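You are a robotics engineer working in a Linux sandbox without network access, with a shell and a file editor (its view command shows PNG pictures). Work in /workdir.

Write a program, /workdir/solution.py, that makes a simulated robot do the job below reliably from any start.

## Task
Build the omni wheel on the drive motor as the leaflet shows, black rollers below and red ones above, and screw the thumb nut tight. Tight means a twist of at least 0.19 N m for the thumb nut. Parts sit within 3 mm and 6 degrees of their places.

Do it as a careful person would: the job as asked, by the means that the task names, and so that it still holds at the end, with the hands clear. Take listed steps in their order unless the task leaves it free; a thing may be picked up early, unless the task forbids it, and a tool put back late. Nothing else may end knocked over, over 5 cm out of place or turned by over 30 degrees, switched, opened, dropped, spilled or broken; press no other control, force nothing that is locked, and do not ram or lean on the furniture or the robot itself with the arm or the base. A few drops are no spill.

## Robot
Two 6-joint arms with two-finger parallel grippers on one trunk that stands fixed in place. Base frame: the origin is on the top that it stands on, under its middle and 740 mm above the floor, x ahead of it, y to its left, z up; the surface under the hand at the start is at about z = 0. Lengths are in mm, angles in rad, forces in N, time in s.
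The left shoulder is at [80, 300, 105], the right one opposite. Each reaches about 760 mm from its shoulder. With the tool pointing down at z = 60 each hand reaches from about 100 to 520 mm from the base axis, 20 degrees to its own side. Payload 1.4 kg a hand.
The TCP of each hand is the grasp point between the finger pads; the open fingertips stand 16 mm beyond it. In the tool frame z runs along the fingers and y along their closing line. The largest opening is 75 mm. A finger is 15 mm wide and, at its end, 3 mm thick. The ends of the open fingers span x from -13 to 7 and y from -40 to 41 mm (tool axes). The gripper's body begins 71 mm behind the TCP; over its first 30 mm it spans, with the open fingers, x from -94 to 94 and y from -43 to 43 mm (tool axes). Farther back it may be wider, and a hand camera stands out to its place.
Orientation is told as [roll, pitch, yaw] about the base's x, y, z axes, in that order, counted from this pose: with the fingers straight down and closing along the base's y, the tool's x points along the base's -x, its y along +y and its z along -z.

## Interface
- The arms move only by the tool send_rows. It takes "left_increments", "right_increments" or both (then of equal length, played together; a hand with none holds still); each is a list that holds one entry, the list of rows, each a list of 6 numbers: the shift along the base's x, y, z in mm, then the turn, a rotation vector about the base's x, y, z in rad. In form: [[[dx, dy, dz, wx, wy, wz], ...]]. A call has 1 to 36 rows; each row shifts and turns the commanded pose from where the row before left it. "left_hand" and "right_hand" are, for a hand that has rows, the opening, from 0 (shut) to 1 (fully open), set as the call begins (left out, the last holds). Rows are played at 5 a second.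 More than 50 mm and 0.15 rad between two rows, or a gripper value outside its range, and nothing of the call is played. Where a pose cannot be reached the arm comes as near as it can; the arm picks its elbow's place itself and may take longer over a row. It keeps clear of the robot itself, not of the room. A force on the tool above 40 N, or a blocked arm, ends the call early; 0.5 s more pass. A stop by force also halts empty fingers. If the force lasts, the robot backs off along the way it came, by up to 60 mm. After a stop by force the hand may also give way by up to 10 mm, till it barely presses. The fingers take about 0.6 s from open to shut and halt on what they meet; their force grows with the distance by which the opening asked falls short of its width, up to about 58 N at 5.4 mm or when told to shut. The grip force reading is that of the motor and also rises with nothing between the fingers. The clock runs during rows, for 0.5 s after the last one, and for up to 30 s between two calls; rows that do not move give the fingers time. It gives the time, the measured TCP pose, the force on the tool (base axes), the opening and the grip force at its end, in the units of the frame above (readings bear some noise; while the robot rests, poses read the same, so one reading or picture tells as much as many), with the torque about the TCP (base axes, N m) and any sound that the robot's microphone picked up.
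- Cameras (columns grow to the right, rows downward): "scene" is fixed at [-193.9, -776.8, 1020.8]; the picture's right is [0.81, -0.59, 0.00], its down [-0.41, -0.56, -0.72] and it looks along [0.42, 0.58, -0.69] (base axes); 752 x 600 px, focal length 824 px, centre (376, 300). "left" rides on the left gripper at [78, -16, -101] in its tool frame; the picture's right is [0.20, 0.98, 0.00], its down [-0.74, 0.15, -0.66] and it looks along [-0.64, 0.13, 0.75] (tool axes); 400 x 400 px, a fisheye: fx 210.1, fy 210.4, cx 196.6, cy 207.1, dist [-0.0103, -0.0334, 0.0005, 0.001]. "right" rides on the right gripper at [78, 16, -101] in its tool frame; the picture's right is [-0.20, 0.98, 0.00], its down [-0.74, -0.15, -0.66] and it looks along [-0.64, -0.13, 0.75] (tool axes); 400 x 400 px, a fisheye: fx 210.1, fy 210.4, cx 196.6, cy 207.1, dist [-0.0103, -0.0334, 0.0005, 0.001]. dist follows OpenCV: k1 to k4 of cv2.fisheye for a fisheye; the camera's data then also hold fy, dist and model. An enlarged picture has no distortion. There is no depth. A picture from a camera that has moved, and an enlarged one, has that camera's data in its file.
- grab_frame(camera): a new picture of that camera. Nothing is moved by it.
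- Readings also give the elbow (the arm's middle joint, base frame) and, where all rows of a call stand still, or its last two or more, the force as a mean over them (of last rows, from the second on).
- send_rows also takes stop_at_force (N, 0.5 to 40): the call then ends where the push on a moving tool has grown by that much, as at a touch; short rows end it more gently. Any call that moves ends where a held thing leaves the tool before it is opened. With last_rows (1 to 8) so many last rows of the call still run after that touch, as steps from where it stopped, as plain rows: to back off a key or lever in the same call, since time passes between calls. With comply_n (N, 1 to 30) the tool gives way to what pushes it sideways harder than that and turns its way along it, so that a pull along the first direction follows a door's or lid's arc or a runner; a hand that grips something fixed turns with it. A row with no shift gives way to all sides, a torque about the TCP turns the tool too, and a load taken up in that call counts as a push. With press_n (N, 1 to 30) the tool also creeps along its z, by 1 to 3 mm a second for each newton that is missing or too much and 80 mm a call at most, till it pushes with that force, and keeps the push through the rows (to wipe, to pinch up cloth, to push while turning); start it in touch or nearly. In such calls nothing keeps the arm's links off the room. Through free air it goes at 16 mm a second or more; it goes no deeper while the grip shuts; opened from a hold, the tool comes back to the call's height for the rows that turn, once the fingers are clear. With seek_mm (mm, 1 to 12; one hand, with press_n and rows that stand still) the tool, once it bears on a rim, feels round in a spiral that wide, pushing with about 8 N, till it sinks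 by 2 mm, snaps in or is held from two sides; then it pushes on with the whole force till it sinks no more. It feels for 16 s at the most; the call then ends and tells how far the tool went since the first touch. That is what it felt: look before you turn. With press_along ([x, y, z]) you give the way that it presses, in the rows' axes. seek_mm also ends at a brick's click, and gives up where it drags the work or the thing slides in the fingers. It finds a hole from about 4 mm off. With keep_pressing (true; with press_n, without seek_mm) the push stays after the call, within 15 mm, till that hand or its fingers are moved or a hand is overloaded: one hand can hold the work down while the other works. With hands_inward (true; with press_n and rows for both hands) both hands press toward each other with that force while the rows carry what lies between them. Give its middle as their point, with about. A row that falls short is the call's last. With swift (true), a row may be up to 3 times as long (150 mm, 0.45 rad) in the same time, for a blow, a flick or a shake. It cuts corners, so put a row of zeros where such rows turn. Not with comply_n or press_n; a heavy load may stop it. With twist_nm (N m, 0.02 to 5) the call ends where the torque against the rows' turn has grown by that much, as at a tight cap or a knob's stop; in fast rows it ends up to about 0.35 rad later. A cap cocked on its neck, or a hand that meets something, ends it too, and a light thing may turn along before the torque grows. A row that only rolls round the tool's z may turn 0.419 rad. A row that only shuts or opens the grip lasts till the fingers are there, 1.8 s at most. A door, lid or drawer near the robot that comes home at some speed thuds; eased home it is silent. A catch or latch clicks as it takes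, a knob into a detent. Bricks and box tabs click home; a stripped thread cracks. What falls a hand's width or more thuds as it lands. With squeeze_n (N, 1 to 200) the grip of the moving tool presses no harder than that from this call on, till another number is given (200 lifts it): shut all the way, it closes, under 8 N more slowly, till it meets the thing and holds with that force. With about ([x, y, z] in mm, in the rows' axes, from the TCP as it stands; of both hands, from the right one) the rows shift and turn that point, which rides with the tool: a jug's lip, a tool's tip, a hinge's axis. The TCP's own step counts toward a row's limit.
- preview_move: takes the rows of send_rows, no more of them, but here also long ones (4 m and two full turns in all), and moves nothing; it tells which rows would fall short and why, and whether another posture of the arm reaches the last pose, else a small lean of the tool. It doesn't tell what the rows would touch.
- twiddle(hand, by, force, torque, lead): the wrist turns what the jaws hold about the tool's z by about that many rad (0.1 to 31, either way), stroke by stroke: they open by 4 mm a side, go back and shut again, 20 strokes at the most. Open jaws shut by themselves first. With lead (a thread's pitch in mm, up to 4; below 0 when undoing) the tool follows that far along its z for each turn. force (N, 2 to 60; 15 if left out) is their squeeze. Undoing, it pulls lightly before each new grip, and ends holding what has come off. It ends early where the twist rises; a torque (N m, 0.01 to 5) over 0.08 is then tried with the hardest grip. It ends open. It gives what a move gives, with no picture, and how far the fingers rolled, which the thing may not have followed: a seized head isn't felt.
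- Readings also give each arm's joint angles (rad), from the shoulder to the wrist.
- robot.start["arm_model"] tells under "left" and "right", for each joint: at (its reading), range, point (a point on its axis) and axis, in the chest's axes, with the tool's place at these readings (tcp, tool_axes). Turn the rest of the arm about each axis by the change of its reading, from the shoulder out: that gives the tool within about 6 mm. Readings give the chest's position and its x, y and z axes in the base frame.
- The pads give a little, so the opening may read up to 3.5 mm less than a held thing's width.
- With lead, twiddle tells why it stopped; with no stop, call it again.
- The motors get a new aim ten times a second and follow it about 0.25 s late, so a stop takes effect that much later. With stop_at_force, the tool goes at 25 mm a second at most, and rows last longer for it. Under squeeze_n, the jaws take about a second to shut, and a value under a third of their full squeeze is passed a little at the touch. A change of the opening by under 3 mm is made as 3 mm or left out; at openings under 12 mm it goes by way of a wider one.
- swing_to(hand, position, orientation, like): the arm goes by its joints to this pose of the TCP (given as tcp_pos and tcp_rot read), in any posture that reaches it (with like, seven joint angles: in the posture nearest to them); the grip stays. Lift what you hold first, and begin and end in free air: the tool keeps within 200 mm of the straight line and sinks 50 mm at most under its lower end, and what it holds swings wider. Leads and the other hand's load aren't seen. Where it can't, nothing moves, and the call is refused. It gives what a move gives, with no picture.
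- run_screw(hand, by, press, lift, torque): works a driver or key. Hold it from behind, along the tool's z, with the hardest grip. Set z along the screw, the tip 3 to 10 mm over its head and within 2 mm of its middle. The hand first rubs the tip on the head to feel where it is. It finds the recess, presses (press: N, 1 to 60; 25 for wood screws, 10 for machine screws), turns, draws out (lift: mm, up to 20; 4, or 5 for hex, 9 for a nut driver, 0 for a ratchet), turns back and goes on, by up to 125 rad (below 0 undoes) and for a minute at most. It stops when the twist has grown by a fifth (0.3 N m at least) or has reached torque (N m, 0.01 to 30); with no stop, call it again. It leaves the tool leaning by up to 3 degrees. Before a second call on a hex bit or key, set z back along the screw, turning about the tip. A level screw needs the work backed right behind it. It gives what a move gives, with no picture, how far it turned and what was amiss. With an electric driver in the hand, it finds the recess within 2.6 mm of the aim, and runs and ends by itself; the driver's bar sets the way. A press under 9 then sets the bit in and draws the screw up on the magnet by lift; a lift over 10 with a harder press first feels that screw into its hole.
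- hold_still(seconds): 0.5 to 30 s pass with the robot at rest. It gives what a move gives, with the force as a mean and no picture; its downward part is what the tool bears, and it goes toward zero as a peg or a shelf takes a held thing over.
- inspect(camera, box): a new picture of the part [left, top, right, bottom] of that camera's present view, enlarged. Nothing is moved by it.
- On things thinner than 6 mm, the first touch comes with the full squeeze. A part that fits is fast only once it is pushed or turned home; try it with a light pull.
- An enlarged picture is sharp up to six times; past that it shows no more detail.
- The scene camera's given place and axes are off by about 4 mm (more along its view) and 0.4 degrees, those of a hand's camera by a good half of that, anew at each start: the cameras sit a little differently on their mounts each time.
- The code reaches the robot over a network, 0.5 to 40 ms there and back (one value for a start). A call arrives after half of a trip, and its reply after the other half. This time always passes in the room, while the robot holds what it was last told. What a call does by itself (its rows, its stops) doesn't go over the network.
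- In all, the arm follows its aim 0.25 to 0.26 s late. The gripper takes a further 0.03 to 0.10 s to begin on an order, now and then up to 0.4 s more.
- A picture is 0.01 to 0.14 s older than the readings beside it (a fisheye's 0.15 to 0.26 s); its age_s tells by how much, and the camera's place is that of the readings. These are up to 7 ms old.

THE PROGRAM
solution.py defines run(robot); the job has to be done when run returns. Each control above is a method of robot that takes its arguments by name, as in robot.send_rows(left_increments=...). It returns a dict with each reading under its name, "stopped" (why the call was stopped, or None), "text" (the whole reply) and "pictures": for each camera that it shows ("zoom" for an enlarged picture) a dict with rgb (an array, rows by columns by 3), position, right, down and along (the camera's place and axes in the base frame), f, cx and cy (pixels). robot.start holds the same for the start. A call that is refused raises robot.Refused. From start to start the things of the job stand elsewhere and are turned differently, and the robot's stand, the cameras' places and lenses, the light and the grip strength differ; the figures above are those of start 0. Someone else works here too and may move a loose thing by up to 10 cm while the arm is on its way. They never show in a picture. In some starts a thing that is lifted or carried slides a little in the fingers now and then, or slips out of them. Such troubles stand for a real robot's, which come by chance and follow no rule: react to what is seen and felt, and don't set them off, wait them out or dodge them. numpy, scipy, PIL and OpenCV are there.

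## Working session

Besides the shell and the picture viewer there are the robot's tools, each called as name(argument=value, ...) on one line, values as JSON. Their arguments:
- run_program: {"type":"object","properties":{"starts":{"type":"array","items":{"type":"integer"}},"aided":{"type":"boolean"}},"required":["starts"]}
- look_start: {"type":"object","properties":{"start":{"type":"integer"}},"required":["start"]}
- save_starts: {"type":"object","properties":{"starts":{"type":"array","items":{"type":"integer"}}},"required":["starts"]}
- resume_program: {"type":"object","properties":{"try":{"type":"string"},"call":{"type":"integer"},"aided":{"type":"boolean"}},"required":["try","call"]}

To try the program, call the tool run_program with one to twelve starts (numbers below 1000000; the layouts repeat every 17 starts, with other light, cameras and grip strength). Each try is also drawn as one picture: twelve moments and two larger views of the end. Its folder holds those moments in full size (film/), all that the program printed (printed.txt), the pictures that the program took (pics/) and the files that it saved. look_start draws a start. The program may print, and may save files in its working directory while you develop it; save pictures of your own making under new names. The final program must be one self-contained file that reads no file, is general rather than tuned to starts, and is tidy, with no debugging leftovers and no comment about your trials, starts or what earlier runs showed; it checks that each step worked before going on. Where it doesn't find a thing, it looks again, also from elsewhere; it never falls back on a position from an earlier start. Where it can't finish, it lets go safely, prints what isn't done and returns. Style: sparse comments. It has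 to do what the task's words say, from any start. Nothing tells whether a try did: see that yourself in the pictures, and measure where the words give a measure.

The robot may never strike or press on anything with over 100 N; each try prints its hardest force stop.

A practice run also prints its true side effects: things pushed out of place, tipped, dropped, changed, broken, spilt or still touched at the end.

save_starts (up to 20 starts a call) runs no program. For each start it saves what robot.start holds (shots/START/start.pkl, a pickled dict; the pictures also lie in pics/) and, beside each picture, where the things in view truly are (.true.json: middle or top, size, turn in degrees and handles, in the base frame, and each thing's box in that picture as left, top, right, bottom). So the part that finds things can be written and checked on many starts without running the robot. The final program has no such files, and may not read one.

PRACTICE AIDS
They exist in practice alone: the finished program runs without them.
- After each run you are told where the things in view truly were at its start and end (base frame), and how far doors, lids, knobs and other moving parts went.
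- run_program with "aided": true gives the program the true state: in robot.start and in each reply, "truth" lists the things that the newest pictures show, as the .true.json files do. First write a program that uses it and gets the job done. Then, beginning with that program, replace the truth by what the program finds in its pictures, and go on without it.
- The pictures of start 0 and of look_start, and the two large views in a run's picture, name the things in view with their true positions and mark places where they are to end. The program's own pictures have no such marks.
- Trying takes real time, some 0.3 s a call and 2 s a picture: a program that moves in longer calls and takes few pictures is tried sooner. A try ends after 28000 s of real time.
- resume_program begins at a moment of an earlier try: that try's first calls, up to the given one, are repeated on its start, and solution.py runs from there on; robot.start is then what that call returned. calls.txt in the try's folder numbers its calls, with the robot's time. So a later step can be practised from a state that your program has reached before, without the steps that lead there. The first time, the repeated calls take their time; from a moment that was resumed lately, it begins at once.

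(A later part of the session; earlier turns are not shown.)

```bash
cd /workdir/dev; cat src/d_kin.py src/e_robot.py src/f_plan.py
```

```text
# ---------------------------------------------------------------- kinematics

def turns(axis, angles):
    return Rotation.from_rotvec(np.outer(angles, np.eye(3)[axis])).as_matrix()


class Chain:
    """One arm: base yaw, three pitch joints, wrist yaw and roll. Works on arrays of postures and poses."""

    def __init__(self, model, chest):
        self.used = [i for i, axis in enumerate(model["axis"]) if np.any(axis)]
        self.low, self.high = np.array(model["range"])[self.used].T
        self.zero = np.array([0, 0, 0, 0, np.pi / 2, 0])
        points, axes, T = [], [], chest
        for k, straight in zip(self.used, self.zero):
            p, a = np.array(model["point"][k]), unit(model["axis"][k])
            points.append(apply(T, p))
            axes.append(T[:3, :3] @ a)
            R = rot(a * (straight - model["at"][k]))
            T = T @ pose(p - R @ p, R)
        self.sign = np.sign(np.array(axes)[range(6), [2, 1, 1, 1, 0, 2]])
        self.foot = points[0] * [1, 1, 0]
        wrist = np.array([points[5][0], points[5][1], points[4][2]])
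        self.links = np.diff([self.foot, points[1], points[2], points[3], wrist, apply(T, model["tcp"])], axis=0)

    def frames(self, q):
        """The tool's poses and the places of shoulder, elbow, wrist joint, wrist centre and TCP."""
        a = (np.atleast_2d(q) - self.zero) * self.sign
        stages = [turns(2, a[:, 0])]
        for k in (1, 2, 3):
            stages.append(stages[-1] @ turns(1, a[:, k]))
        stages.append(stages[-1] @ turns(0, a[:, 4]) @ turns(2, a[:, 5]))
        points = self.foot + np.cumsum([R @ link for R, link in zip(stages, self.links)], 0).swapaxes(0, 1)
        T = np.tile(np.eye(4), (len(a), 1, 1))
        T[:, :3, :3], T[:, :3, 3] = stages[-1], points[:, -1]
        return (T, points) if np.ndim(q) == 2 else (T[0], points[0])

    def forward(self, q):
        return self.frames(q)[0]

    def solve(self, poses):
        """Joint angles, without regard to the limits; a pose out of reach gets a stretched elbow."""
        T = np.reshape(poses, (-1, 4, 4))
        w = T[:, :3, 3] - T[:, :3, :3] @ self.links[4] - self.foot
        heading = np.arctan2(w[:, 1], w[:, 0])
        M = turns(2, -heading) @ T[:, :3, :3]
        pitch = wrap(np.arctan2(M[:, 0, 2], M[:, 2, 2]) - 2) + 2
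        shoulder, upper, fore, last = (complex(z, x) for x, _, z in self.links[:4])
        d = w[:, 2] + 1j * norm(w[:, :2]) - shoulder - last * np.exp(1j * pitch)
        bend = np.arccos(np.clip((abs(d) ** 2 - abs(upper) ** 2 - abs(fore) ** 2) / (2 * abs(upper * fore)), -1, 1))
        elbow = bend - np.angle(fore / upper)
        lift = np.angle(d / (upper + fore * np.exp(1j * elbow)))
        a = np.c_[heading, lift, elbow, pitch - lift - elbow, -np.arcsin(np.clip(M[:, 1, 2], -1, 1)),
                  np.arctan2(M[:, 1, 0], M[:, 1, 1])]
        q = a * self.sign + self.zero
        return q if np.ndim(poses) == 3 else q[0]

    def slack(self, q):
        """The least room to a joint limit, or to an elbow that is all but stretched."""
        return np.minimum(np.minimum(q - self.low, self.high - q).min(-1), (q[..., 2] - 0.5) / 2)


# ---------------------------------------------------------------- the robot

class Setback(Exception):
    """A step did not go as meant; the work is looked over and the step begun anew."""


class Moved(Setback):
    """A thing was found in a new place, which has been noted."""


class Camera:
    def __init__(self, robot, name):
        self.robot, self.name = robot, name
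        self.lens = View(robot.start["pictures"][name])
        self.fix = np.eye(4)

    def view(self, data):
        view = View(data, self.lens.tint, self.name == "scene")
        view.T = view.T @ self.fix
        return view

    def whole(self):
        return self.view(self.robot.grab_frame(camera=self.name)["pictures"][self.name])

    def zoom(self, P, margin=6.0):
        """An enlarged picture that holds the points, with a margin in mm."""
        lens = self.lens
        d = apply(inv(lens.T), P)
        flat = np.clip(d[:, :2] / np.maximum(d[:, 2:], 1), -1.1, 1.1)
        middle = (flat.min(0) + flat.max(0)) / 2
        half = max(np.ptp(flat, axis=0).max() / 2 + margin / max(d[:, 2].mean(), 60), 0.08 * lens.size[1] / lens.f[0])
        (u0, v0), (u1, v1) = lens.project(apply(lens.T, [[*middle - [half, 0], 1], [*middle + [half, 0], 1]]))
        tall = 8 if lens.k is not None else half * lens.f[0]
        corners = np.clip([u0, (v0 + v1) / 2 - tall, u1, (v0 + v1) / 2 + tall], 0, np.tile(lens.size, 2))
        if (corners[2:] - corners[:2]).min() < 12:
            return self.whole()
        return self.view(self.robot.inspect(camera=self.name, box=[int(c) for c in corners.round()])["pictures"]["zoom"])


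LAG = np.array([7, 19, 18, 18, 15, 18]) * 1e-3
SAG = np.array([0, 1, 4, 1, 0, 0]) * 1e-3
LAG_GAIN = np.array([0.3, 0.2, 0.2, 0.2, 0.25, 0.3])
SAG_GAIN = np.array([0.0, 0.4, 0.4, 0.4, 0.25, 0.15])
MIRROR = np.diag([1.0, -1.0, 1.0, 1.0])
BULK = np.r_[FITTINGS.skin(35), PALM.points, box(-10, 7, -35, 35, 16, 16)]


def hand_parts(T, gap):
    side = pose([0, gap / 2, 0])
    return [(FINGER, T @ side), (FINGER, T @ MIRROR @ side), (PALM, T)]


@functools.lru_cache(None)
def hand_points(gap, fine=True):
    P = FINGER.skin(8)
    if fine:
        P = np.r_[P, FINGER.skin(2)[FINGER.skin(2)[:, 2] > -5], FINGER.skin(3)[FINGER.skin(3)[:, 0] > -40]]
    P = P + [0, gap / 2, 0]
    return np.r_[P, P * [1, -1, 1], PALM.skin(10 if fine else 20), FITTINGS.skin(15)]


class Arm:
    """Drives one arm by its joints, allowing for each one's sag under gravity and lag from friction."""

    def __init__(self, robot, side):
        self.robot, self.side, self.camera = robot, side, Camera(robot, side)
        chest = pose(robot.start["chest position"], np.array(robot.start["chest axes"], float).T)
        self.chain = Chain(robot.start["arm_model"][side], chest)
        self.aim = self.reading(robot.start)
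        self.mount = inv(self.aim) @ self.camera.lens.T
        self.load, self.lag, self.sag = None, LAG, SAG
        self.read(robot.start)

    def reading(self, reply):
        R = Rotation.from_euler("xyz", reply[self.side + "_tcp_rot"]).as_matrix() @ DOWN
        return pose(reply[self.side + "_tcp_pos"], R)

    def read(self, reply):
        self.T = self.reading(reply)
        self.q = self.chain.solve(self.T)
        self.gap, self.twist = reply[self.side + "_finger_gap"], reply[self.side + "_ft_torque"][2]
        self.reply = reply
        self.camera.lens.T = self.T @ self.mount

    def held(self):
        return self.T @ self.load.T

    def parts(self):
        return hand_parts(self.T, self.gap)

    def with_load(self):
        return self.parts() + ([(self.load.shape, self.held())] if self.load else [])

    def column(self):
        return LINK, pose(self.chain.foot - 110 * UP)

    def body(self):
        joints = self.chain.frames(self.q)[1]
        links = [(LINK, pose(a, turn_between(UP, b - a))) for a, b in zip(joints[:2], joints[1:3])]
        return [self.column(), *links, (FITTINGS, self.T), *self.with_load()]

    def own_room(self, q):
        """Room to spare between the hand and the arm's own column and upper arm, and between the arm and the mast."""
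        T, joints = self.chain.frames(q)
        hand = np.einsum("nij,pj->npi", T[:, :3, :3], BULK) + T[:, None, :3, 3]
        links = np.concatenate([np.linspace(joints[:, k], joints[:, k + 1], 8, axis=1) for k in range(3)], 1)
        foot, room = self.chain.foot[None], []
        for P, a, b, least in ((hand, foot, foot + 105 * UP, 78), (hand, joints[:, 0], joints[:, 1], 60),
                               (links, MAST[:1], MAST[1:], 85)):
            d, axis = P - a[:, None], (b - a)[:, None]
            along = np.clip((d * axis).sum(2) / (axis * axis).sum(2), 0, 1)
            room.append(norm(d - along[..., None] * axis).min(1) - least)
        return np.min(room, 0)

    def slack(self, poses):
        """How freely the arm takes these poses; under 0.03 it does not."""
        q = self.chain.solve(poses)
        return np.minimum(self.chain.slack(q), 0.03 + self.own_room(q) / 160)

    def calibrate(self):
        """Finds where the camera truly sits, from where it sees the open fingertips."""
        fingers = hand_parts(np.eye(4), self.gap)[:2]
        tips = np.concatenate([apply(self.T @ L, FINGER.points[FINGER.points[:, 2] > -10]) for _, L in fingers])
        found = fit([self.camera.zoom(tips, 9)], fingers, self.T, (self.T, spread(4, 0.1)), (), (24, 12, 6, 4))
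        if found.score > 0.5:
            mount = inv(found.T) @ self.T @ self.mount
            self.camera.fix = self.camera.fix @ inv(self.mount) @ mount
            self.mount = mount
            self.read(self.reply)
        return found.score > 0.5

    def play(self, postures, gap=None, **options):
        """Sends one row for each posture, rounded as the robot rounds it, and keeps count of its aim."""
        chain = self.chain
        poses = list(chain.forward(np.clip(np.array(postures) - self.sag, chain.low + 0.004, chain.high - 0.004)))
        if gap is not None:
            options[self.side + "_hand"] = float(np.clip(gap / 75, 0, 1))
        while poses:
            rows = []
            while poses and len(rows) < 36:
                d = offset(poses[0], self.aim)
                n = int(max(norm(d[:3]) / 48, norm(d[3:]) / 0.145)) + 1
                rows.append([*(d[:3] / n).round(1).tolist(), *(d[3:] / n).round(4).tolist()])
                self.aim = nudged(self.aim, np.array(rows[-1]))
                poses = poses[n == 1:]
            self.read(self.robot.send_rows(**{self.side + "_increments": [rows]}, **options))
            if self.reply["stopped"]:
                self.aim = self.T
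                raise Setback(self.reply["stopped"])
            if "short by" in self.reply["text"]:
                log('SHORT', [l for l in self.reply["text"].splitlines() if "short by" in l])
                self.reset_aim()

    def reset_aim(self):
        """Makes the present pose the robot's aim, which shifts unseen when a row falls short."""
        here, now = self.T, {key: list(self.reply[f"{self.side}_{key}"]) for key in ("tcp_pos", "tcp_rot", "joint angles")}
        with contextlib.suppress(self.robot.Refused):
            self.read(self.robot.swing_to(hand=self.side, position=now["tcp_pos"], orientation=now["tcp_rot"],
                                          like=now["joint angles"]))
            self.aim = self.T if self.reply["stopped"] else here

    def follow(self, path, step=30.0, gap=None, extra=0.0, wait=0, **options):
        """Goes through the postures, then takes the push off the joints so that they stay where they are."""
        postures = [self.q] * wait
        for a, b in zip([self.q, *path], path):
            d = offset(*self.chain.forward(np.array([b, a])))
            n = int(max(norm(d[:3]), 250 * norm(d[3:]), 250 * np.abs(b - a).max()) / step) + 1
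            way = np.clip((b - a) / 0.002, -1, 1)
            postures += list(np.linspace(a, b, n + 1)[1:] + (self.lag + extra) * way)
        self.play(postures + [postures[-1]] * 2 + [b] * 2, gap, **options)
        log('  mv', self.side, step, extra, gap, *[np.round(1e3 * x, 1).tolist() for x in (b, b - a, self.q - b, self.sag, self.lag)])
        if not extra and gap != 0:
            miss = np.clip(self.q - b, -0.02, 0.02) * np.abs(way)
            self.sag = np.clip(self.sag + SAG_GAIN * miss, -0.03, 0.03)
            self.lag = np.clip(self.lag - LAG_GAIN * miss * way, 0.4 * LAG, 2 * LAG)

    def eased(self, T):
        """The posture for a pose, with the tool leaning outward as far as the wrist needs it."""
        side = np.cross(unit((T[:3, 3] - self.chain.foot) * [1, 1, 0]), UP)
        q = self.chain.solve(np.array([nudged(T, np.r_[0, 0, 0, side * a]) for a in np.arange(0, 1.2, 0.02)]))
        return q[np.argmax(np.minimum(self.chain.slack(q), 0.04))]

    def aloft(self, heading, height):
        """The drawn-in posture at a heading, which counts toward the middle of the table."""
        turn = -np.sign(self.chain.foot[1]) * heading * DEG
        return self.eased(upright(self.chain.foot, turn) @ pose([190, 0, height], DOWN))

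    def line(self, T):
        """Postures along the straight way to a pose."""
        d = offset(T, self.T)
        n = int(max(norm(d[:3]), 100 * norm(d[3:])) / 25) + 1
        return [self.eased(nudged(self.T, d * (k + 1) / n)) for k in range(n)]

    def glide(self, T, step=15.0, gap=None):
        self.follow(self.line(T), step, gap)

    def grip(self, gap, rows=5, **options):
        self.play([self.q] * rows, gap, **options)

    def raised(self, q, dz):
        """The posture with the TCP so much higher, by the shoulder alone."""
        shoulder, *_, tcp = self.chain.frames(q)[1]
        d = tcp - shoulder
        return q - np.eye(6)[1] * (np.arcsin(np.clip((d[2] + dz) / norm(d), -1, 1)) - np.arcsin(d[2] / norm(d)))

    def wrist_steps(self, point, moves):
        """Turns of the three wrist joints that shift a point of the tool along x and y and turn it about z."""
        local = pose(apply(inv(self.T), point))
        here, *moved = self.chain.forward(self.q + 1e-3 * np.eye(7, 6, -1)[[0, 4, 5, 6]]) @ local
        J = np.array([offset(T, here)[[0, 1, 5]] for T in moved]) / 1e-3
        return np.asarray(moves) @ np.linalg.inv(J) @ np.eye(6)[3:]

    def trim(self, point, shift, turn=0.0):
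        """A fine move of a point of the tool: sideways by the wrist, up or down by the shoulder."""
        q = self.q + self.wrist_steps(point, [shift[0], shift[1], turn])
        rise = shift[2] + point[2] - apply(self.chain.forward(q) @ inv(self.T), point)[2]
        self.follow([self.raised(q, rise) if abs(rise) > 1.2 else q])

    def sink(self, depth, push=0.0):
        self.follow([self.raised(self.q, -depth)], 7, extra=push)

    def rock(self, point, depth, sway, twist, push=0.015):
        """Bears down lightly while the wrist sways and twists, so that the held part feels its way in."""
        t = np.arange(31) * np.pi / 5
        size = np.minimum(t / np.pi, 1) * np.minimum(t[::-1] / np.pi, 1)
        steps = self.wrist_steps(point, np.c_[sway * np.cos(t), sway * np.sin(t), twist * np.sin(0.7 * t)] * size[:, None])
        steps += self.lag * np.clip(np.gradient(steps, axis=0) / 0.001, -1, 1)
        down = self.raised(self.q, -depth) + np.eye(6)[1] * (self.lag[1] + push)
        self.play([*(down + steps), down, down])


# ---------------------------------------------------------------- planning

PLATES = {"white": (80.0, 12.0, 0.0), "blue": (92.0, 28.0, np.pi / 4), "yellow": (120.0, 7.0, np.pi / 4)}
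ROLLERS = {"black": "white", "red": "blue"}
PIN_DEPTH, THREAD_TOP, NUT_SEAT, PITCH = 3.5, 136.0, 127.0, 1.5


def seats(plate):
    """The rollers' places in a plate, in its own frame."""
    _, thick, gaps = PLATES[plate]
    return [upright([0, 0, 0], gaps + q) @ upright([SEAT_RADIUS, 0, thick - PIN_DEPTH], np.pi / 2) for q in QUARTERS]


def turned(axis, angle):
    return pose(R=rot(np.eye(3)[axis] * angle))


def alike(name, T, like):
    """The pose that looks the same as T and lies nearest to another."""
    if name in ROLLERS or name == "nut":
        k = 0 if name in ROLLERS else 2
        axis = T[:3, k] * np.sign(T[:3, k] @ like[:3, k])
        return pose(T[:3, 3], turn_between(like[:3, k], axis) @ like[:3, :3])
    return T @ turned(2, np.round(yaw_of(inv(T) @ like) / (np.pi / 2)) * np.pi / 2)


def pinch(pitch, depth):
    """The pitched tool with its lowest corner so deep under the origin, and the fingers centred at that level."""
    R = rot([0, -pitch, 0]) @ DOWN
    P = FINGER.skin(1)[FINGER.skin(1)[:, 2] > -8] @ R.T
    level = P[:, 2].min() + depth
    x = P[P[:, 2] < level, 0]
    return pose([-(x.min() + x.max()) / 2, 0, -level], R)


@functools.lru_cache(None)
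def grips(name):
    """The ways to hold a part, as (cost, tool in the part's frame), and the turns that leave the part the same."""
    if name in PLATES:
        _, thick, gaps = PLATES[name]
        ways = [(((a - 17) / 14) ** 2, upright([0, 0, thick], gaps) @ pinch(a * DEG, 6 if 5 < a < 30 else 4.8))
                for a in range(-15, 56, 5)]
        return ways, [(0.0, turned(2, q)) for q in QUARTERS]
    if name == "nut":
        ways = [(((a - 10) / 20) ** 2, pose([0, 0, 16]) @ pinch(a * DEG, 9)) for a in range(-15, 56, 5)]
        return ways, [(0.0, turned(2, a * DEG)) for a in range(0, 360, 15)]
    ways = [(((a - 8) / 22) ** 2 + (x / 5) ** 2, pose([x, 0, 0], rot([0, -a * DEG, 0]) @ DOWN) @ pose([2, 0, -10]))
            for a in range(-25, 51, 5) for x in (0, -5, 5)]
    return ways, [((a / 22) ** 2, turned(2, flip) @ turned(0, a * DEG)) for a in range(-35, 36, 5) for flip in (0, np.pi)]


class Thing:
    def __init__(self, name, T):
        self.name, self.shape, self.T = name, SHAPES[name], T

    @property
    def place(self):
        return self.T[:3, 3]

    @property
    def part(self):
        return self.shape, self.T


class Room:
    """How much room the hand has, from 0 to 4, among the parts it watches and the others, which are less sure."""

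    def __init__(self, watched, others):
        near = [apply(T, s.skin(2)) for s, T in watched]
        far = [apply(T, s.skin(8)) - drop * UP for s, T in others for drop in (0, 30, 60)]
        self.near, self.far = (cKDTree(np.concatenate(P + [[[0, 0, -999]]]), balanced_tree=False) for P in (near, far))

    def around(self, T, gap):
        fine, rough = hand_points(gap), hand_points(gap, False)
        near = self.near.query(apply(T, fine), distance_upper_bound=10)[0] / np.clip(0.08 * norm(fine), 4, 10)
        far = self.far.query(apply(T, rough), distance_upper_bound=40)[0] / np.minimum(12 + 0.22 * norm(rough), 40)
        return min(4 * near.min(), 4 * far.min(), apply(T, fine)[:, 2].min() + 4, 4.0)


def best_hold(arm, X, tool, turns_, room, gap, rises=(0,), bound=np.inf):
    """The cheapest of the alike tool poses at a part's pose X: (cost, the turn chosen)."""
    poses = np.array([X @ S @ tool for _, S in turns_])
    slack = np.min([arm.slack(pose(z * UP) @ poses) for z in rises], 0)
    costs = np.array([c for c, _ in turns_]) + (np.maximum(0.22 - slack, 0) / 0.11) ** 2
    best = bound, None
    for i in np.argsort(costs):
        if costs[i] >= best[0]:
            break
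        if slack[i] > 0.03:
            free = room.around(poses[i], gap)
            cost = costs[i] + ((4 - free) / 1.1) ** 2
            if free > 0.8 and cost < best[0]:
                best = cost, turns_[i][1]
    return best


def best_sweep(arm, M, tool, room, gap):
    """The longest clockwise stroke at the nut: (cost, the turn at which it begins, its angle)."""
    yaws = np.arange(0, 720, 5) * DEG
    poses = np.array([M @ upright(NUT_SEAT * UP, a) @ tool for a in yaws[:72]])
    ok = np.min([arm.slack(pose(z * UP) @ poses) for z in (0, 16)], 0) > 0.09
    ok[ok] = [room.around(T, gap) > 1.5 for T in poses[ok]]
    run = list(itertools.accumulate(np.tile(ok, 2), lambda n, good: (n + 1) * good, initial=0))[1:]
    angle = min(5 * (max(run) - 1), 130)
    if angle < 45:
        return np.inf, None, 0.0
    return 3 * (130 / angle - 1), turned(2, yaws[np.argmax(run)] - (5 * (max(run) - 1) - angle) / 2 * DEG), angle * DEG


def route(arm, goal, parts):
    """Postures that lead to the goal, over or around the parts."""
    chain = arm.chain
    tree = cKDTree(np.concatenate([apply(T, s.skin(8)) + droop * UP for s, T in parts for droop in (0, 15)]))
    body = hand_points(round(arm.gap), False)[::2]
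    if arm.load:
        body = np.r_[body, apply(arm.load.T, arm.load.shape.skin(10))]

    def room(q):
        T, joints = chain.frames(q)
        hand = np.einsum("nij,pj->npi", T[:, :3, :3], body) + T[:, None, :3, 3]
        links = np.concatenate([np.linspace(joints[:, k], joints[:, k + 1], 7, axis=1) for k in range(3)], 1)[:, 3:]
        return np.min([tree.query(hand, distance_upper_bound=35)[0].min(1), hand[..., 2].min(1) + 10,
                       tree.query(links, distance_upper_bound=80)[0].min(1) - 45,
                       np.minimum(arm.own_room(q) + 15, 35)], 0)

    def over(q, z, radius):
        T = chain.forward(q)
        out = (T[:3, 3] - chain.foot) * [1, 1, 0]
        return arm.eased(shifted(T, max(z - T[2, 3], 0) * UP - unit(out) * max(norm(out) - radius, 0)))

    @functools.lru_cache(None)
    def leg(a, b):
        q = np.linspace(a, b, int(np.abs(np.subtract(a, b)).max() / 0.04) + 2)
        tcp, free = chain.forward(q)[:, :3, 3], room(q)
        steps = norm(np.diff(tcp, axis=0)) + 40 * norm(np.diff(q, axis=0))
        return steps @ (1 + ((35 - free[1:]) / 7) ** 2 + 500 * (free[1:] < least))

    here, there = room(np.array([arm.q, goal]))
    least = min(8, 0.8 * here, max(0.8 * there, 3))
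    stops = [[tuple(over(q, z, r)) for z, r in itertools.product((0, 110, 200, 280, 360), (900, 260, 160))
              if z > 150 or r > 500] for q in (arm.q, goal)]
    ways = [(tuple(arm.q), a, b, tuple(goal)) for k, a in enumerate(stops[0]) for b in (stops[1][0], stops[1][k])]
    ways += [(tuple(arm.q), tuple(arm.q), b, tuple(goal)) for b in stops[1]]
    way = min(ways, key=lambda w: sum(leg(a, b) for a, b in zip(w, w[1:])))
    if sum(leg(a, b) for a, b in zip(way, way[1:])) > 15000:
        raise Setback("no free way for the " + arm.side + " arm")
    return [np.array(b) for a, b in zip(way, way[1:]) if np.abs(np.subtract(a, b)).max() > 0.002] or [goal]
```

```bash
cd /workdir/dev; cat src/g_survey.py; cat src/z_main.py
```

```text
# ---------------------------------------------------------------- finding the things

STEPS = {"white": 1, "black": 4, "blue": 1, "red": 4, "yellow": 1, "nut": 1}
LOOKOUTS = [(side, heading) for headings in ((35, -5), (80, 120, -40)) for side in (0, 1) for heading in headings]
SURE = 0.58
DOUBTFUL = {"motor": 0.45, "rack": 0.45, "white": 0.35, "blue": 0.3, "yellow": 0.3}

Find = collections.namedtuple("Find", "merit T seen view")


def outline(name, T):
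    return apply(T, SHAPES[name].skin(15))


def hidden(view, p, parts):
    return any(shape.blocks(apply(inv(T), view.eye), apply(inv(T), [p]))[0] for shape, T in parts)


class Bench:
    """What lies where on the table, and what is on the motor's shaft (in the motor's frame)."""

    def __init__(self, robot):
        self.scene = Camera(robot, "scene")
        self.arms = [Arm(robot, side) for side in ("left", "right")]
        self.things = [Thing("mast", np.eye(4))]
        self.wheel = [Thing("motor", np.eye(4))]
        self.motor, self.motor_lost = None, True

    def named(self, name):
        return [t for t in self.things if t.name == name]

    def fitted(self, name):
        return [t for t in self.wheel if t.name == name]

    def due(self):
        return next((name for name, count in STEPS.items() if len(self.fitted(name)) < count), None)

    def lying(self, name):
        """How many of a kind should still lie on the table."""
        return STEPS.get(name, 1) - len(self.fitted(name)) - sum(bool(a.load) and a.load.name == name for a in self.arms)

    def wheel_parts(self, M, without=None):
        return [(t.shape, M @ t.T) for t in self.wheel if t is not without]

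    def parts(self):
        return [t.part for t in self.things] + (self.wheel_parts(self.motor) if self.motor is not None else [])

    def group(self, thing):
        """The rack with its rollers if the thing is one of them, or else the thing alone."""
        for stand in self.named("rack"):
            places = apply(stand.T, np.c_[RACK_SEATS, np.full(8, 22)])
            racked = [t for t in self.things if t.name in ROLLERS and norm(places - t.place).min() < 6]
            if thing in racked:
                return [stand, *racked]
        return [thing]

    def room(self, watched):
        """The room at some of the things, or at the wheel."""
        wheel, columns = self.wheel_parts(self.motor), [arm.column() for arm in self.arms]
        others = [t.part for t in self.things if t not in watched] + columns
        return Room(wheel, others) if watched is self.wheel else Room([t.part for t in watched], others + wheel)

    def travel(self, q, gap=None):
        arm, other = sorted(self.arms, key=lambda a: a is not self.arm)
        if np.abs(q - arm.q).max() > 0.03 or gap is not None:
            arm.reset_aim()
            arm.follow(route(arm, q, self.parts() + other.body()), 22 if arm.load else 32, gap)

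    def park(self):
        self.travel(self.arm.aloft(-25, 320))

    def use(self, arm):
        if arm is not self.arm:
            self.park()
            self.arm = arm

    def begin(self):
        """Draws both hands up and in, and finds the leaflet, the one tall thing that is in their way."""
        for arm in self.arms:
            if not arm.calibrate():
                arm.calibrate()
            arm.glide(shifted(arm.T, 80 * UP), 30, 75)
            arm.follow([arm.aloft(35, 260)])
        found = [find_leaflet(camera.whole()) for camera in (self.scene, *(arm.camera for arm in self.arms))]
        for heading in (0, 60):
            for arm in self.arms if max(f.merit for f in found) < 0.65 else []:
                arm.follow([arm.aloft(35, 320), arm.aloft(heading, 320)])
                found += [find_leaflet(arm.camera.whole()), find_leaflet(self.scene.whole())]
        log('leaflet', [(round(f.merit, 2), f.T[:2, 3].round(), round(yaw_of(f.T) / DEG)) for f in found])
        best = max(found, key=lambda f: f.merit + 0.1 * (f is found[0]))
        if best.merit < 0.5:
            raise Setback("the leaflet is not to be seen")
        self.things.append(Thing("leaflet", best.T))

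    def search(self, camera, view, name, count, taken=()):
        """The best finds of a kind in a view, each checked in an enlarged picture."""
        riders = self.wheel_parts(np.eye(4))[1:] if name == "motor" else []
        leaflet = [t.part for t in self.named("leaflet")]
        screens = leaflet + [t.part for t in self.named("mast")]
        screens += self.wheel_parts(self.motor) if self.motor is not None and name != "motor" else []
        screens += [p for arm in self.arms for p in (arm.with_load() if arm.camera is camera else arm.body())]
        roughs = [T for T in hunt(view, name, count=count + 12)
                  if all(norm(T[:2, 3] - p[:2]) > r for p, r in taken) and not hidden(view, T[:3, 3], leaflet)]
        roughs.sort(key=lambda T: hidden(view, T[:3, 3] + 10 * UP, screens) and name != "motor")
        finds = []
        for rough in roughs[:count + 2]:
            zoom = camera.zoom(np.r_[outline(name, rough), apply(rough, ring(65, 110, 8 * bool(riders)))], 22)
            starts = [shifted(S, k * (S[:3, 3] - view.eye)) for k in ((0,) if view.fixed else (0, -0.07, 0.07))
                      for L in lookalikes(name, rough, riders) for S in scattered(L, name in ("motor", "rack"), 14)]
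            found = lock_on(zoom, name, starts, screens, riders)
            T = alike(name, found.T, rough) if name in ROLLERS else found.T
            place = [*T[:2, 3], (T if name in PLATES else rough)[2, 3]]
            place = place if view.fixed else grounded(view, T[:3, 3], rough[2, 3])
            T = pose(place, T[:3, :3]) if name in PLATES else upright(place, yaw_of(T))
            merit = found.score * min(found.count / (100 if name in (*ROLLERS, "nut") else 280), 1)
            log('search', camera.name, name, 'rough', rough[:2, 3], 'merit', merit, found.count, 'at', found.T[:3, 3], '->', T[:3, 3], yaw_of(T) / DEG, tilt_of(found.T) / DEG)
            if merit > DOUBTFUL.get(name, SURE) and all(norm(T[:2, 3] - f.T[:2, 3]) > 25 or f.merit < merit for f in finds):
                finds = [f for f in finds if norm(T[:2, 3] - f.T[:2, 3]) > 25] + [Find(merit, T, found.T, zoom)]
            if sum(f.merit > SURE for f in finds) == count:
                break
        return sorted(finds, key=lambda f: -f.merit)[:count]

    def look_over(self, camera, doubts):
        """Notes the things that a camera shows better than they have been seen so far."""
        def note(name, finds):
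            doubt = self.lying(name) - len(finds) + SURE - min([f.merit for f in finds], default=0)
            if doubt < doubts[name]:
                doubts[name] = doubt
                self.things = [t for t in self.things if t.name != name] + [Thing(name, f.T) for f in finds]

        view, rollers, taken = camera.whole(), {name: [] for name in ROLLERS}, []
        for rack_ in self.search(camera, view, "rack", 1) if max(doubts[n] for n in ROLLERS) > 0 else []:
            for x, y in RACK_SEATS:
                X = rack_.seen @ pose([x, y, 22])
                merit, name = max((fit([rack_.view], [(SHAPES[n], np.eye(4))], X, (X, spread(2, 3)), (), (6, 3)).merit, n)
                                  for n in ROLLERS)
                log('seat', x, y, name, merit)
                if merit > 0.45:
                    rollers[name].append(Find(SURE + merit, rack_.T @ pose([x, y, 22]), X, view))
                    taken.append((X[:3, 3], 22))
            note("rack", [rack_] if taken else [])
        if doubts["motor"] > 0:
            for found in self.search(camera, view, "motor", 1, [(t.place, 110) for t in self.named("rack")]):
                if SURE - found.merit < doubts["motor"]:
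                    doubts["motor"], self.motor = SURE - found.merit, found.T
        for name in STEPS:
            if doubts[name] > 0:
                finds = rollers.get(name, [])
                if len(finds) < self.lying(name):
                    finds += self.search(camera, view, name, self.lying(name) - len(finds), taken * (name in ROLLERS))
                note(name, finds)

    def survey(self):
        """Finds the parts anew, and the motor if it is lost, by the scene camera and then from the lookouts."""
        for self.arm in sorted(self.arms, key=lambda a: a is not self.arm):
            self.park()
        self.things = self.named("mast") + self.named("leaflet")
        doubts = {name: 9.0 * bool(self.lying(name)) for name in STEPS} | {"motor": 9.0 * self.motor_lost, "rack": 9.0}
        self.look_over(self.scene, doubts)
        for k, (side, heading) in enumerate(LOOKOUTS):
            log('doubts', {n: round(float(d), 2) for n, d in doubts.items()})
            wanted = ["motor", *STEPS] if k < 4 else [self.due() or "nut"]
            if doubts["motor"] < 1 and max(doubts[name] for name in wanted) <= 0:
                break
            self.use(self.arms[side])
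            try:
                self.travel(self.arm.aloft(heading, 260), None if self.arm.load else 75)
            except Setback:
                continue
            self.look_over(self.arm.camera, doubts)
        if self.motor is None:
            raise Setback("the motor is not to be seen")
        self.motor_lost = False


# ---------------------------------------------------------------- the job

def build(work, refused):
    """Does one step after another; after a setback it backs off, looks again and goes on."""
    trouble = None
    for _ in range(60):
        try:
            if trouble:
                work.back_off()
            if not work.named("leaflet"):
                work.begin()
            if work.motor is None or trouble and not isinstance(trouble, Moved):
                work.survey()
            if work.arm.load and work.failures > 2:
                work.set_down()
            if not work.due():
                return work.tighten()
            work.add(work.due())
            trouble, work.failures = None, 0
        except (Setback, refused) as error:
            print("Setback:", str(error)[:120])
            trouble = error
            work.failures += 1
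            if work.failures > 7:
                return


def run(robot):
    work = Work(robot)
    build(work, robot.Refused)
    for work.arm in sorted(work.arms, key=lambda arm: arm is not work.arm):
        for step in ([work.set_down] if work.arm.load else []) + [work.back_off, work.park]:
            try:
                step()
            except (Setback, robot.Refused) as error:
                print("Setback:", str(error)[:120])
    missing = [f"{count - len(work.fitted(name))} {name}" for name, count in STEPS.items() if len(work.fitted(name)) < count]
    if work.tight:
        print("The wheel is built and the nut is tight.")
    else:
        print("Not done: the nut is not tight; parts not fitted:", ", ".join(missing) or "none")
```

```bash
cd /workdir/dev; cat src/h_work.py
```

```text
# ---------------------------------------------------------------- handling the parts

ANCHOR = pose([0, 0, 110])
OPENING = {"white": (54, 44), "blue": (54, 44), "yellow": (54, 44), "black": (41, 36), "red": (41, 36), "nut": (54, 47)}
WIDTH = {"white": 34, "blue": 34, "yellow": 34, "black": 26, "red": 26, "nut": 35}
SQUEEZE = {"black": 22, "red": 22, "nut": 22}
TIGHT = 0.42  # N m at the wrist, of which up to 0.19 is the arm's own friction
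ON_SHAFT = spread([0.3, 0.3, 3], 0.5)

Plan = collections.namedtuple("Plan", "cost arm thing seat tool turn", defaults=[None] * 5)


class Work(Bench):
    """Takes parts and fits them, watching through the hand's camera.

    self.seen is the motor's pose as that camera sees it, so it shares the errors of the hand's readings.
    """

    def __init__(self, robot):
        super().__init__(robot)
        self.seen = np.eye(4)
        self.failures = 0
        self.tight = False
        self.rng = np.random.default_rng(0)

    def top_plate(self):
        return [t for t in self.wheel if t.name in PLATES or t.name == "motor"][-1]

    def free_seats(self, name):
        if name not in ROLLERS:
            return [pose(UP * (PLATES[name][0] if name in PLATES else NUT_SEAT))]
        plate = self.top_plate()
        places = [plate.T @ L for L in seats(plate.name)]
        return [L for L in places if all(norm(t.place - L[:3, 3]) > 20 for t in self.fitted(name))]

    def hold_at_seat(self, arm, name, seat, tool, room, bound=np.inf):
        if name == "nut":
            return best_sweep(arm, self.motor, tool, room, OPENING[name][1])[:2]
        rise = 10 if name in ROLLERS else 132 - seat[2, 3]
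        return best_hold(arm, self.motor @ seat, tool, grips(name)[1], room, OPENING[name][1], (0, rise), bound)

    def options(self, name):
        """Arms and holds, the cheapest first; after a failure their order is shaken up."""
        return sorted(((c + (arm is not self.arm) + self.rng.uniform(0, 2 * self.failures), arm, tool)
                       for c, tool in grips(name)[0] for arm in self.arms), key=lambda option: option[0])

    def choose(self, name, seat):
        """The best arm, part and hold for bringing a part to a seat, or with no seat just for taking it."""
        sources = [(t, self.room(self.group(t))) for t in self.named(name)]
        room, best = self.room(self.wheel), Plan(np.inf)
        for cost, arm, tool in self.options(name):
            if seat is not None and cost < best.cost:
                more, turn = self.hold_at_seat(arm, name, seat, tool, room, best.cost - cost)
                cost += np.inf if turn is None else more
            for thing, around in sources if cost < best.cost else []:
                more, turn = best_hold(arm, thing.T, tool, grips(name)[1], around, OPENING[name][0], (0, 20), best.cost - cost)
                if turn is not None:
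                    best = Plan(cost + more, arm, thing, seat, tool, turn)
        return best

    def see(self, name, T, known):
        """A close look at one part; one that is held may have swung round between the fingers."""
        arm = self.arm
        view = arm.camera.zoom(outline(name, T), 8)
        blockers = arm.parts() + (self.wheel_parts(self.seen) if norm((T - self.seen)[:2, 3]) < 65 else [])
        found = fit([view], [(SHAPES[name], np.eye(4))], T, (T, known), blockers)
        if found.score < 0.45:
            pads = shifted(arm.T, 12 * arm.T[:3, 2])
            swung = [shifted(pads @ turned(1, a * DEG) @ inv(pads) @ T, -drop * UP)
                     for a in (-40, -25, -12, 12, 25, 40) for drop in (0, 5) if arm.load]
            found = lock_on(view, name, scattered(T, 2, 5) + swung, blockers)
        if found.merit < 0.4:
            raise Setback("the " + name + " is out of sight")
        return alike(name, found.T, T)

    def spot(self, name, T, riders=()):
        found = find_near(self.arm.camera.whole(), name, T, self.arm.with_load(), riders)
        log('spot', name, found.score, found.count, o6(offset(found.T, T)))
        if found.merit < (0.6 if name in (*ROLLERS, "nut") else 0.5):
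            raise Setback("the " + name + " is not where it was")
        return found.T

    def check_place(self, name, now, before):
        """Calls for a new plan if a thing is far from where the present one has it."""
        if norm(now[:2, 3] - before[:2, 3]) > 25 + 10 * self.failures or abs(yaw_of(now @ inv(before))) > 15 * DEG:
            raise Moved("the " + name + " lies elsewhere")

    def grasp(self, name, X, tool, heights):
        """Brings the open hand down to its hold on a part, looking at each height, and shuts it."""
        arm = self.arm
        for height in heights:
            error = offset(shifted(X @ tool, height * UP), arm.T)
            log('pick', height, o6(error))
            if not height and norm(error[:2]) < 1.5 and abs(error[2]) < 2 and norm(error[3:]) < 3 * DEG:
                break
            if norm(error[:3]) > 7 or norm(error[3:]) > 3 * DEG:
                arm.glide(nudged(arm.T, error))
            else:
                arm.trim(arm.T[:3, 3], error[:3])
            X = self.see(name, X, spread(4, 2))
        if norm(offset(X @ tool, arm.T)[:3]) > 5:
            raise Setback("the hand does not get to the " + name)
        arm.grip(0, 7, squeeze_n=SQUEEZE.get(name, 200))
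        log('gap', arm.gap, arm.reply[arm.side + '_grasp_force'])
        if abs(arm.gap - WIDTH[name]) > 5:
            raise Setback("the " + name + " is not gripped")
        arm.load = Thing(name, inv(arm.T) @ X)

    def take(self, plan):
        arm, thing, name = self.arm, plan.thing, plan.thing.name
        self.travel(arm.eased(shifted(thing.T @ plan.turn @ plan.tool, 55 * UP)), OPENING[name][0])
        (base, *riders), before = self.group(thing), thing.T
        Y = self.spot(base.name, base.T, [(t.shape, inv(base.T) @ t.T) for t in riders])
        change = (Y if riders else alike(name, Y, before)) @ inv(base.T)
        X = change @ before
        for t in (base, *riders):
            t.T = upright(X[:3, 3] * [1, 1, 0], yaw_of(change)) @ pose(before[:3, 3] * [-1, -1, 0]) @ t.T
        self.check_place(name, X, before)
        self.grasp(name, self.see(name, X @ plan.turn, spread(8, 5)), plan.tool, (20, 0, 0, 0, 0, 0))
        self.things.remove(thing)
        arm.glide(shifted(arm.T, 40 * UP))
        arm.load.T = inv(arm.T) @ self.see(name, arm.held(), spread(4, 5))
        log('held', o6(offset(inv(arm.load.T), plan.tool)), arm.gap)

    def set_down(self):
        """Lays the held part on a bare spot of the table, as near to its middle as may be."""
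        arm, name, view = self.arm, self.arm.load.name, self.scene.whole()
        size = norm(arm.load.shape.points[:, :2]).max() + 20
        parts = cKDTree(np.concatenate([apply(T, shape.skin(8)) for shape, T in self.parts()]))
        spots = np.array(list(itertools.product(range(120, 481, 30), range(-300, 301, 30), [14 * (name in ROLLERS)])))
        bare = view.shows(spots[:, None] + np.r_[ring(size, 0, 12), ring(size / 2, 0, 6)], "green").mean(1)
        costs = norm(spots - [250, 0, 0]) + 1000 * (1 - bare) + self.rng.uniform(0, 60, len(spots))
        turns_, room = [(0.0, turned(2, a * DEG)) for a in range(0, 360, 15)], self.room([])
        for spot in spots[np.argsort(costs)]:
            if parts.query(spot)[0] > size:
                lying = pose(spot, turn_between(arm.held()[:3, 2], UP) @ arm.held()[:3, :3])
                turn = best_hold(arm, lying, inv(arm.load.T), turns_, room, OPENING[name][1], (0, 20), 8)[1]
                if turn is not None:
                    break
        else:
            raise Setback("there is no room to lay the " + name + " down")
        T = lying @ turn @ inv(arm.load.T)
        self.travel(arm.eased(shifted(T, 45 * UP)))
        arm.glide(shifted(T, -5 * UP), 6)
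        arm.grip(OPENING[name][1], 4)
        arm.load = None
        self.things.append(Thing(name, lying @ turn))
        arm.glide(shifted(arm.T, 55 * UP), 10)

    def find_wheel(self):
        self.motor_lost, before = True, self.motor
        self.seen = self.spot("motor", before, self.wheel_parts(np.eye(4))[1:])
        self.motor_lost, self.motor = False, upright((self.seen @ ANCHOR)[:3, 3] * [1, 1, 0], yaw_of(self.seen))
        self.check_place("motor", self.motor, before)

    def refit_wheel(self, views, known, without=None):
        A = self.seen @ ANCHOR
        blockers = self.arm.with_load() + ([(without.shape, self.seen @ without.T)] if without else [])
        found = fit(views, self.wheel_parts(inv(ANCHOR), without), A, (A, known), blockers)
        self.seen = found.T @ inv(ANCHOR)
        if found.score < 0.4:
            self.find_wheel()

    def sight(self, known=spread(3, 1.2)):
        """Sees the held part and the wheel together."""
        arm, load, X, top = self.arm, self.arm.load, self.arm.held(), self.top_plate()
        wide = apply(self.seen, ring(45, 60, 8) if top.name == "motor" else ring(60, top.place[2] + 6, 12))
        views = [arm.camera.zoom(outline(load.name, X), 8), arm.camera.zoom(np.r_[wide, [X[:3, 3]]], 6)]
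        blockers = arm.parts() + self.wheel_parts(self.seen)
        found = fit(views, [(load.shape, np.eye(4))], X, (X, spread(2, 3)), blockers, (10, 5, 3))
        now = alike(load.name, found.T, X) if found.score > 0.45 else self.see(load.name, X, spread(5, 8))
        load.T = inv(arm.T) @ now
        if norm(offset(now, X)[3:]) > 12 * DEG:
            raise Moved("the " + load.name + " has turned in the fingers")
        self.refit_wheel(views, known)
        if top.name != "motor":
            P = self.seen @ top.T
            P = fit(views, [(top.shape, np.eye(4))], P, (P, spread(1, [0.5, 0.5, 2])),
                    arm.with_load() + self.wheel_parts(self.seen, top), (6, 3)).T
            self.turn_plate(top, yaw_of(inv(self.seen) @ P))
            self.seen = P @ inv(top.T)

    def turn_plate(self, plate, yaw):
        """Notes a plate's play on the shaft; its rollers turn with it."""
        turn = turned(2, np.clip(wrap(yaw, np.pi / 2), -0.07, 0.07) - yaw_of(plate.T))
        for t in self.wheel:
            if t is plate or ROLLERS.get(t.name) == plate.name:
                t.T = turn @ t.T

    def line_up(self, base, seat, height, tolerance):
        """Brings the held part over a seat (in the frame of a fitted part) so that the shoulder would lower it there."""
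        arm = self.arm
        for tries in range(10):
            X, goal = arm.held(), self.seen @ base.T @ seat
            above = turn_between(self.seen[:3, 2], UP) @ (X[:3, 3] - goal[:3, 3])
            lowered = arm.chain.forward(arm.raised(arm.q, -above[2])) @ arm.load.T
            miss = -above - (lowered[:3, 3] - X[:3, 3])
            turn = rotvec(alike(arm.load.name, goal, lowered)[:3, :3] @ lowered[:3, :3].T)
            log('line', height, 'above', above[2], 'miss', miss[:2], 'turn', turn / DEG)
            coarse = abs(above[2] - height) > 9 or norm(miss[:2]) > 6 or norm(turn[:2]) > 3 * DEG
            if not coarse and max(norm(miss[:2]), abs(turn[2]) / (1.5 * DEG)) < tolerance * max(tries / 2.5, 1):
                return above[2]
            if coarse:
                q = arm.chain.solve(nudged(lowered, np.r_[miss, turn]) @ inv(arm.load.T))
                arm.follow([arm.raised(q, height)], 10)
            else:
                arm.trim(X[:3, 3], [*miss[:2], (height - above[2]) * (abs(height - above[2]) > 3)], turn[2])
            self.sight()
        raise Setback("the " + arm.load.name + " does not get over its seat")

    def bring(self, seat):
        """Carries the part over its seat, clear above the shaft, and finds the wheel there."""
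        arm = self.arm
        height = SHAFT_TOP + 38 - seat[2, 3] - arm.load.shape.points[:, 2].min() / 2
        self.travel(arm.raised(arm.chain.solve(self.motor @ seat @ inv(arm.load.T)), height))
        self.find_wheel()
        self.sight(spread(6, 3))

    def lies(self, base, seat):
        """Where the held part is, seen from its seat."""
        return inv(self.seen @ base.T @ seat) @ self.arm.held()

    def locate(self, part, known):
        """Sees the wheel, and where a part that is not held lies on it: at its place, or caught above it."""
        arm = self.arm
        views = [arm.camera.zoom(outline(part.name, self.seen @ part.T), 12),
                 arm.camera.zoom(apply(self.seen, np.r_[ring(62, 60, 12), ring(62, 130, 12)]), 6)]
        self.refit_wheel(views, spread(4, 1.5), part)
        X, blockers = self.seen @ part.T, arm.parts() + self.wheel_parts(self.seen, part)
        found = fit(views, [(part.shape, np.eye(4))], X, (X, known), blockers)
        if found.score < 0.45:
            starts = [X @ upright(z * UP, a * DEG) for z in range(0, 140 - int(part.place[2]), 6) for a in (0, 22, 45, -22)]
            found = max(found, lock_on(views[1], part.name, starts, blockers), key=lambda f: f.merit)
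        lies = inv(self.seen) @ alike(part.name, found.T, X)
        log('LIES', part.name, o6(offset(lies, part.T)), found.score, 'z', lies[2, 3], 'yaw', yaw_of(self.seen) / DEG)
        if found.score < 0.4:
            raise Setback("the " + part.name + " is not to be seen on the wheel")
        return lies

    def let_go(self, seat):
        """Opens, draws the hand up, and tells whether the part sits; one that does not is gripped again."""
        arm, load, held = self.arm, self.arm.load, self.arm.held()
        part, leeway = Thing(load.name, seat), 2 if load.name == "nut" else 1
        arm.grip(OPENING[part.name][1], 4)
        arm.load = None
        arm.glide(shifted(arm.T, 25 * UP), 8)
        for _ in range(2):
            lies = self.locate(part, spread(4, 5))
            error = offset(lies, seat)
            if norm(error[:3]) < 2.5 * leeway and norm(error[3:]) < 5 * DEG * leeway:
                self.wheel.append(part)
                if part.name in PLATES:
                    self.turn_plate(part, yaw_of(lies))
                arm.glide(shifted(arm.T, 30 * UP))
                return True
        self.grasp(part.name, alike(part.name, self.seen @ lies, held), inv(load.T), (12, 0, 0))
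        return False

    def fit_plate(self, seat, turn):
        """Lowers the plate on the square of the shaft, and rocks it where it catches."""
        arm, level, base = self.arm, seat[2, 3], self.top_plate()
        at = lambda z: pose((z - base.place[2]) * UP) @ turn
        self.bring(pose(140 * UP) @ turn)
        self.line_up(base, at(140), 13, 1.5)
        arm.sink(self.line_up(base, at(123), 10, 0.9) + min(123 - level, 8), 0.005)
        for tries in range(10):
            self.sight()
            left = self.lies(base, at(level))[2, 3]
            log('plate left', left, o6(offset(self.lies(base, at(level)), np.eye(4))), 'read', arm.T[2, 3], arm.reply[arm.side + '_wrist_force'])
            if (left < 1.5 or tries in (6, 9)) and self.let_go(upright(level * UP, yaw_of(base.T))):
                return
            if left + level < 121.5 and left > 9 and tries < 3:
                arm.follow(arm.line(shifted(arm.T, -left * UP)), 5, extra=0.003)
            else:
                arm.rock(arm.held()[:3, 3], np.clip(left, 2, 6), 1.5, 3 * DEG)
        raise Setback("the " + arm.load.name + " plate does not go home")

    def fit_roller(self, place, turn):
        """Lowers the roller into its notches; where a pin catches, it lifts and aims a little aside."""
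        arm, base = self.arm, self.top_plate()
        seat, caught = inv(base.T) @ place @ turn, []
        self.bring(place @ turn)
        self.line_up(base, seat, 42, 6)
        for _ in range(7):
            aim = min(np.arange(-3, 3.1, 0.25), key=lambda x: abs(x) + 3 * sum(max(1.2 - abs(x - c), 0) for c in caught))
            arm.sink(self.line_up(base, seat @ pose([aim, 0, 0]), 19.5, 0.6), 0.003)
            self.sight()
            lies = turn @ self.lies(base, seat)
            log('roller left', aim, o6(offset(lies @ inv(turn), np.eye(4))), 'read', arm.T[2, 3], arm.reply[arm.side + '_wrist_force'])
            if lies[2, 3] < 3 and self.let_go(base.T @ seat @ inv(turn)):
                return
            if lies[2, 3] > 9:
                caught.append((inv(turn) @ lies)[0, 3])
            arm.sink(lies[2, 3] - 20)
            self.sight()
        raise Setback("the " + arm.load.name + " roller does not go in")

    def screw_path(self, X, tool, start, end, lift=0.0, step=0.13, bend=np.zeros((1, 6))):
        """Postures that turn the nut clockwise from pose X and down its thread, from one angle to another."""
        poses = [nudged(X, np.polyval(bend, a)) @ upright(-PITCH * a / (2 * np.pi) * UP, -a) @ tool
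                 for a in np.linspace(start, end, int(abs(end - start) / step) + 2)]
        return [self.arm.raised(q, lift) for q in self.arm.chain.solve(np.array(poses))]

    def fit_nut(self, seat, turn):
        """Sets the nut on the end of the shaft and starts it on the thread."""
        arm, base = self.arm, self.wheel[0]
        self.bring(pose(141 * UP) @ turn)
        for tries in range(8):
            if tries % 2:
                arm.rock(arm.held()[:3, 3], 4, 1.5, 0)
            else:
                arm.sink(self.line_up(base, pose(141 * UP) @ turn, 8, 0.6) + 5, 0.003)
            self.sight()
            log('nut left', self.lies(base, pose(THREAD_TOP * UP))[2, 3])
            if self.lies(base, pose(THREAD_TOP * UP))[2, 3] < 2:
                arm.follow(self.screw_path(arm.held(), inv(arm.load.T), 0, 45 * DEG, -1.5)[1:], 30, 0)
                if self.let_go(pose(THREAD_TOP * UP)):
                    return
                break
        raise Setback("the nut does not go on the shaft")

    def rehearse(self, nut, tool, angle):
        """Goes back through the stroke above the nut; gives how the readings' error changes along it."""
        stops, sights = np.linspace(angle, 0, 3), []
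        self.travel(self.screw_path(self.motor @ nut.T, tool, angle, angle, 50)[0], OPENING["nut"][0])
        self.find_wheel()
        for start, end in zip([angle, *stops], stops):
            self.arm.follow(self.screw_path(self.seen @ nut.T, tool, start, end, 24)[1:], 40)
            if start > end:
                self.find_wheel()
            nut.T = pose(self.locate(nut, ON_SHAFT)[2, 3] * UP)
            sights.append(self.seen @ pose(THREAD_TOP * UP))
        log('bend', *[o6(offset(S, sights[-1])) for S in sights[:2]])
        return np.polyfit(stops, [offset(S, sights[-1]) for S in sights], 2)

    def snug(self, path, a, end, step):
        """Turns the nut in short steps with the hardest grip, and opens: (the angle reached, whether it is tight)."""
        arm, twists, tight = self.arm, [0.0], False
        arm.grip(0, 6, squeeze_n=200)
        while a < end and not tight:
            a, before = a + (0.05 if twists[-1] > 0.3 else step), a
            p, q = path(before, a)
            arm.play([q + arm.lag * np.clip((q - p) / 0.001, -1, 1)] * 2)
            twists.append(arm.twist)
            log('twist', a, arm.twist, (arm.q - q) * 1e3)
            tight = twists[-1] > TIGHT or min(twists[-4:]) > 0.8 * TIGHT
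        arm.grip(OPENING["nut"][1], 4)
        return a, tight

    def tighten(self):
        """Screws the nut down stroke by stroke, with a light grip till it is nearly home."""
        (nut,), room, heights = self.fitted("nut"), self.room(self.wheel), []
        sweeps = [(best_sweep(arm, self.motor, tool, room, OPENING["nut"][1]), cost, arm, tool)
                  for cost, arm, tool in self.options("nut")]
        (_, turn, angle), _, arm, tool = min(sweeps, key=lambda s: s[0][0] + s[1])
        if turn is None:
            raise Setback("no hand can turn the nut")
        log('SWEEP', arm.side, angle / DEG, np.arccos(-tool[2, 2]) / DEG)
        self.use(arm)
        tool, per_turn = turn @ tool, round(2 * np.pi / angle)
        bend = self.rehearse(nut, tool, angle)
        arm.follow(self.screw_path(self.seen @ nut.T, tool, 0, 0, 4)[1:], 8)
        while not self.tight:
            heights.append(self.locate(nut, ON_SHAFT)[2, 3])
            nut.T = pose(np.median(heights[-3:]) * UP)
            idle = sum(z < heights[-1] + 1 for z in heights) / per_turn
            if idle > 4 or len(heights) > 12 * per_turn:
                raise Setback("the nut does not go home")
            path = functools.partial(self.screw_path, self.seen @ nut.T, tool, bend=bend)
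            log('stroke', heights[-1], idle, o6(offset(self.seen @ nut.T @ tool, arm.T)))
            arm.trim(arm.T[:3, 3], offset(self.seen @ nut.T @ tool, arm.T)[:3])
            if nut.place[2] > NUT_SEAT + 2.8 and idle < 2:
                arm.follow(path(0, angle, -1.5 * (nut.place[2] > THREAD_TOP - 1))[1:], 45, 0, wait=4, squeeze_n=15)
                arm.grip(OPENING["nut"][1], 4)
                reached, felt = angle, False
            else:
                reached, felt = self.snug(path, 0, angle - 0.05, 0.1)
            if felt:  # a finger that has caught on something feels the same, so try again at another angle
                other = reached - 0.7 if reached > 0.7 else min(reached + 0.5, angle - 0.35)
                arm.follow(path(reached, other, 4) + path(other, other)[1:], 45)
                reached, felt = self.snug(path, other, other + 0.35, 0.05)
            self.tight = felt and nut.place[2] < NUT_SEAT + 3.5
            if not self.tight:
                arm.follow(path(reached, 0, 4), 45)

    def has_lost_load(self):
        arm = self.arm
        arm.grip(None, 2)
        return bool(arm.load) and arm.gap < WIDTH[arm.load.name] - 12

    def add(self, name):
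        """Takes a part of this kind, unless a hand holds one, and fits it."""
        places = self.free_seats(name)
        self.use(max(self.arms, key=lambda arm: (bool(arm.load), arm is self.arm)))
        if not self.arm.load:
            plan = max((self.choose(name, seat) for seat in places), key=lambda p: p.cost)
            plan = plan if plan.arm else self.choose(name, None)
            if not plan.arm:
                raise Setback("no " + name + " part is in sight and in reach")
            log('PLAN', name, plan.cost, plan.arm.side, 'pitch', np.arccos(-plan.tool[2, 2]) / DEG, plan.tool[:3, 3], plan.seat is not None and plan.seat[:3, 3])
            self.use(plan.arm)
            self.take(plan)
            places.sort(key=lambda seat: seat is not plan.seat)
        arm, room = self.arm, self.room(self.wheel)
        for seat in places:
            turn = self.hold_at_seat(arm, name, seat, inv(arm.load.T), room)[1]
            if turn is not None:
                break
        else:
            self.set_down()
            raise Moved("the " + name + " needs another hold")
        try:
            (self.fit_plate if name in PLATES else self.fit_roller if name in ROLLERS else self.fit_nut)(seat, turn)
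        except Setback:
            if self.has_lost_load() and norm((arm.held() - self.motor @ seat)[:2, 3]) < 25:
                self.find_wheel()
                self.let_go(pose(THREAD_TOP * UP) if name == "nut" else seat)
            raise

    def back_off(self):
        """Notes whether the part is still held, and lifts the hand clear."""
        arm = self.arm
        if self.has_lost_load():
            arm.load = None
        if not arm.load:
            arm.grip(arm.gap + 10, 3)
        arm.glide(shifted(arm.T, 45 * UP), 10)
```

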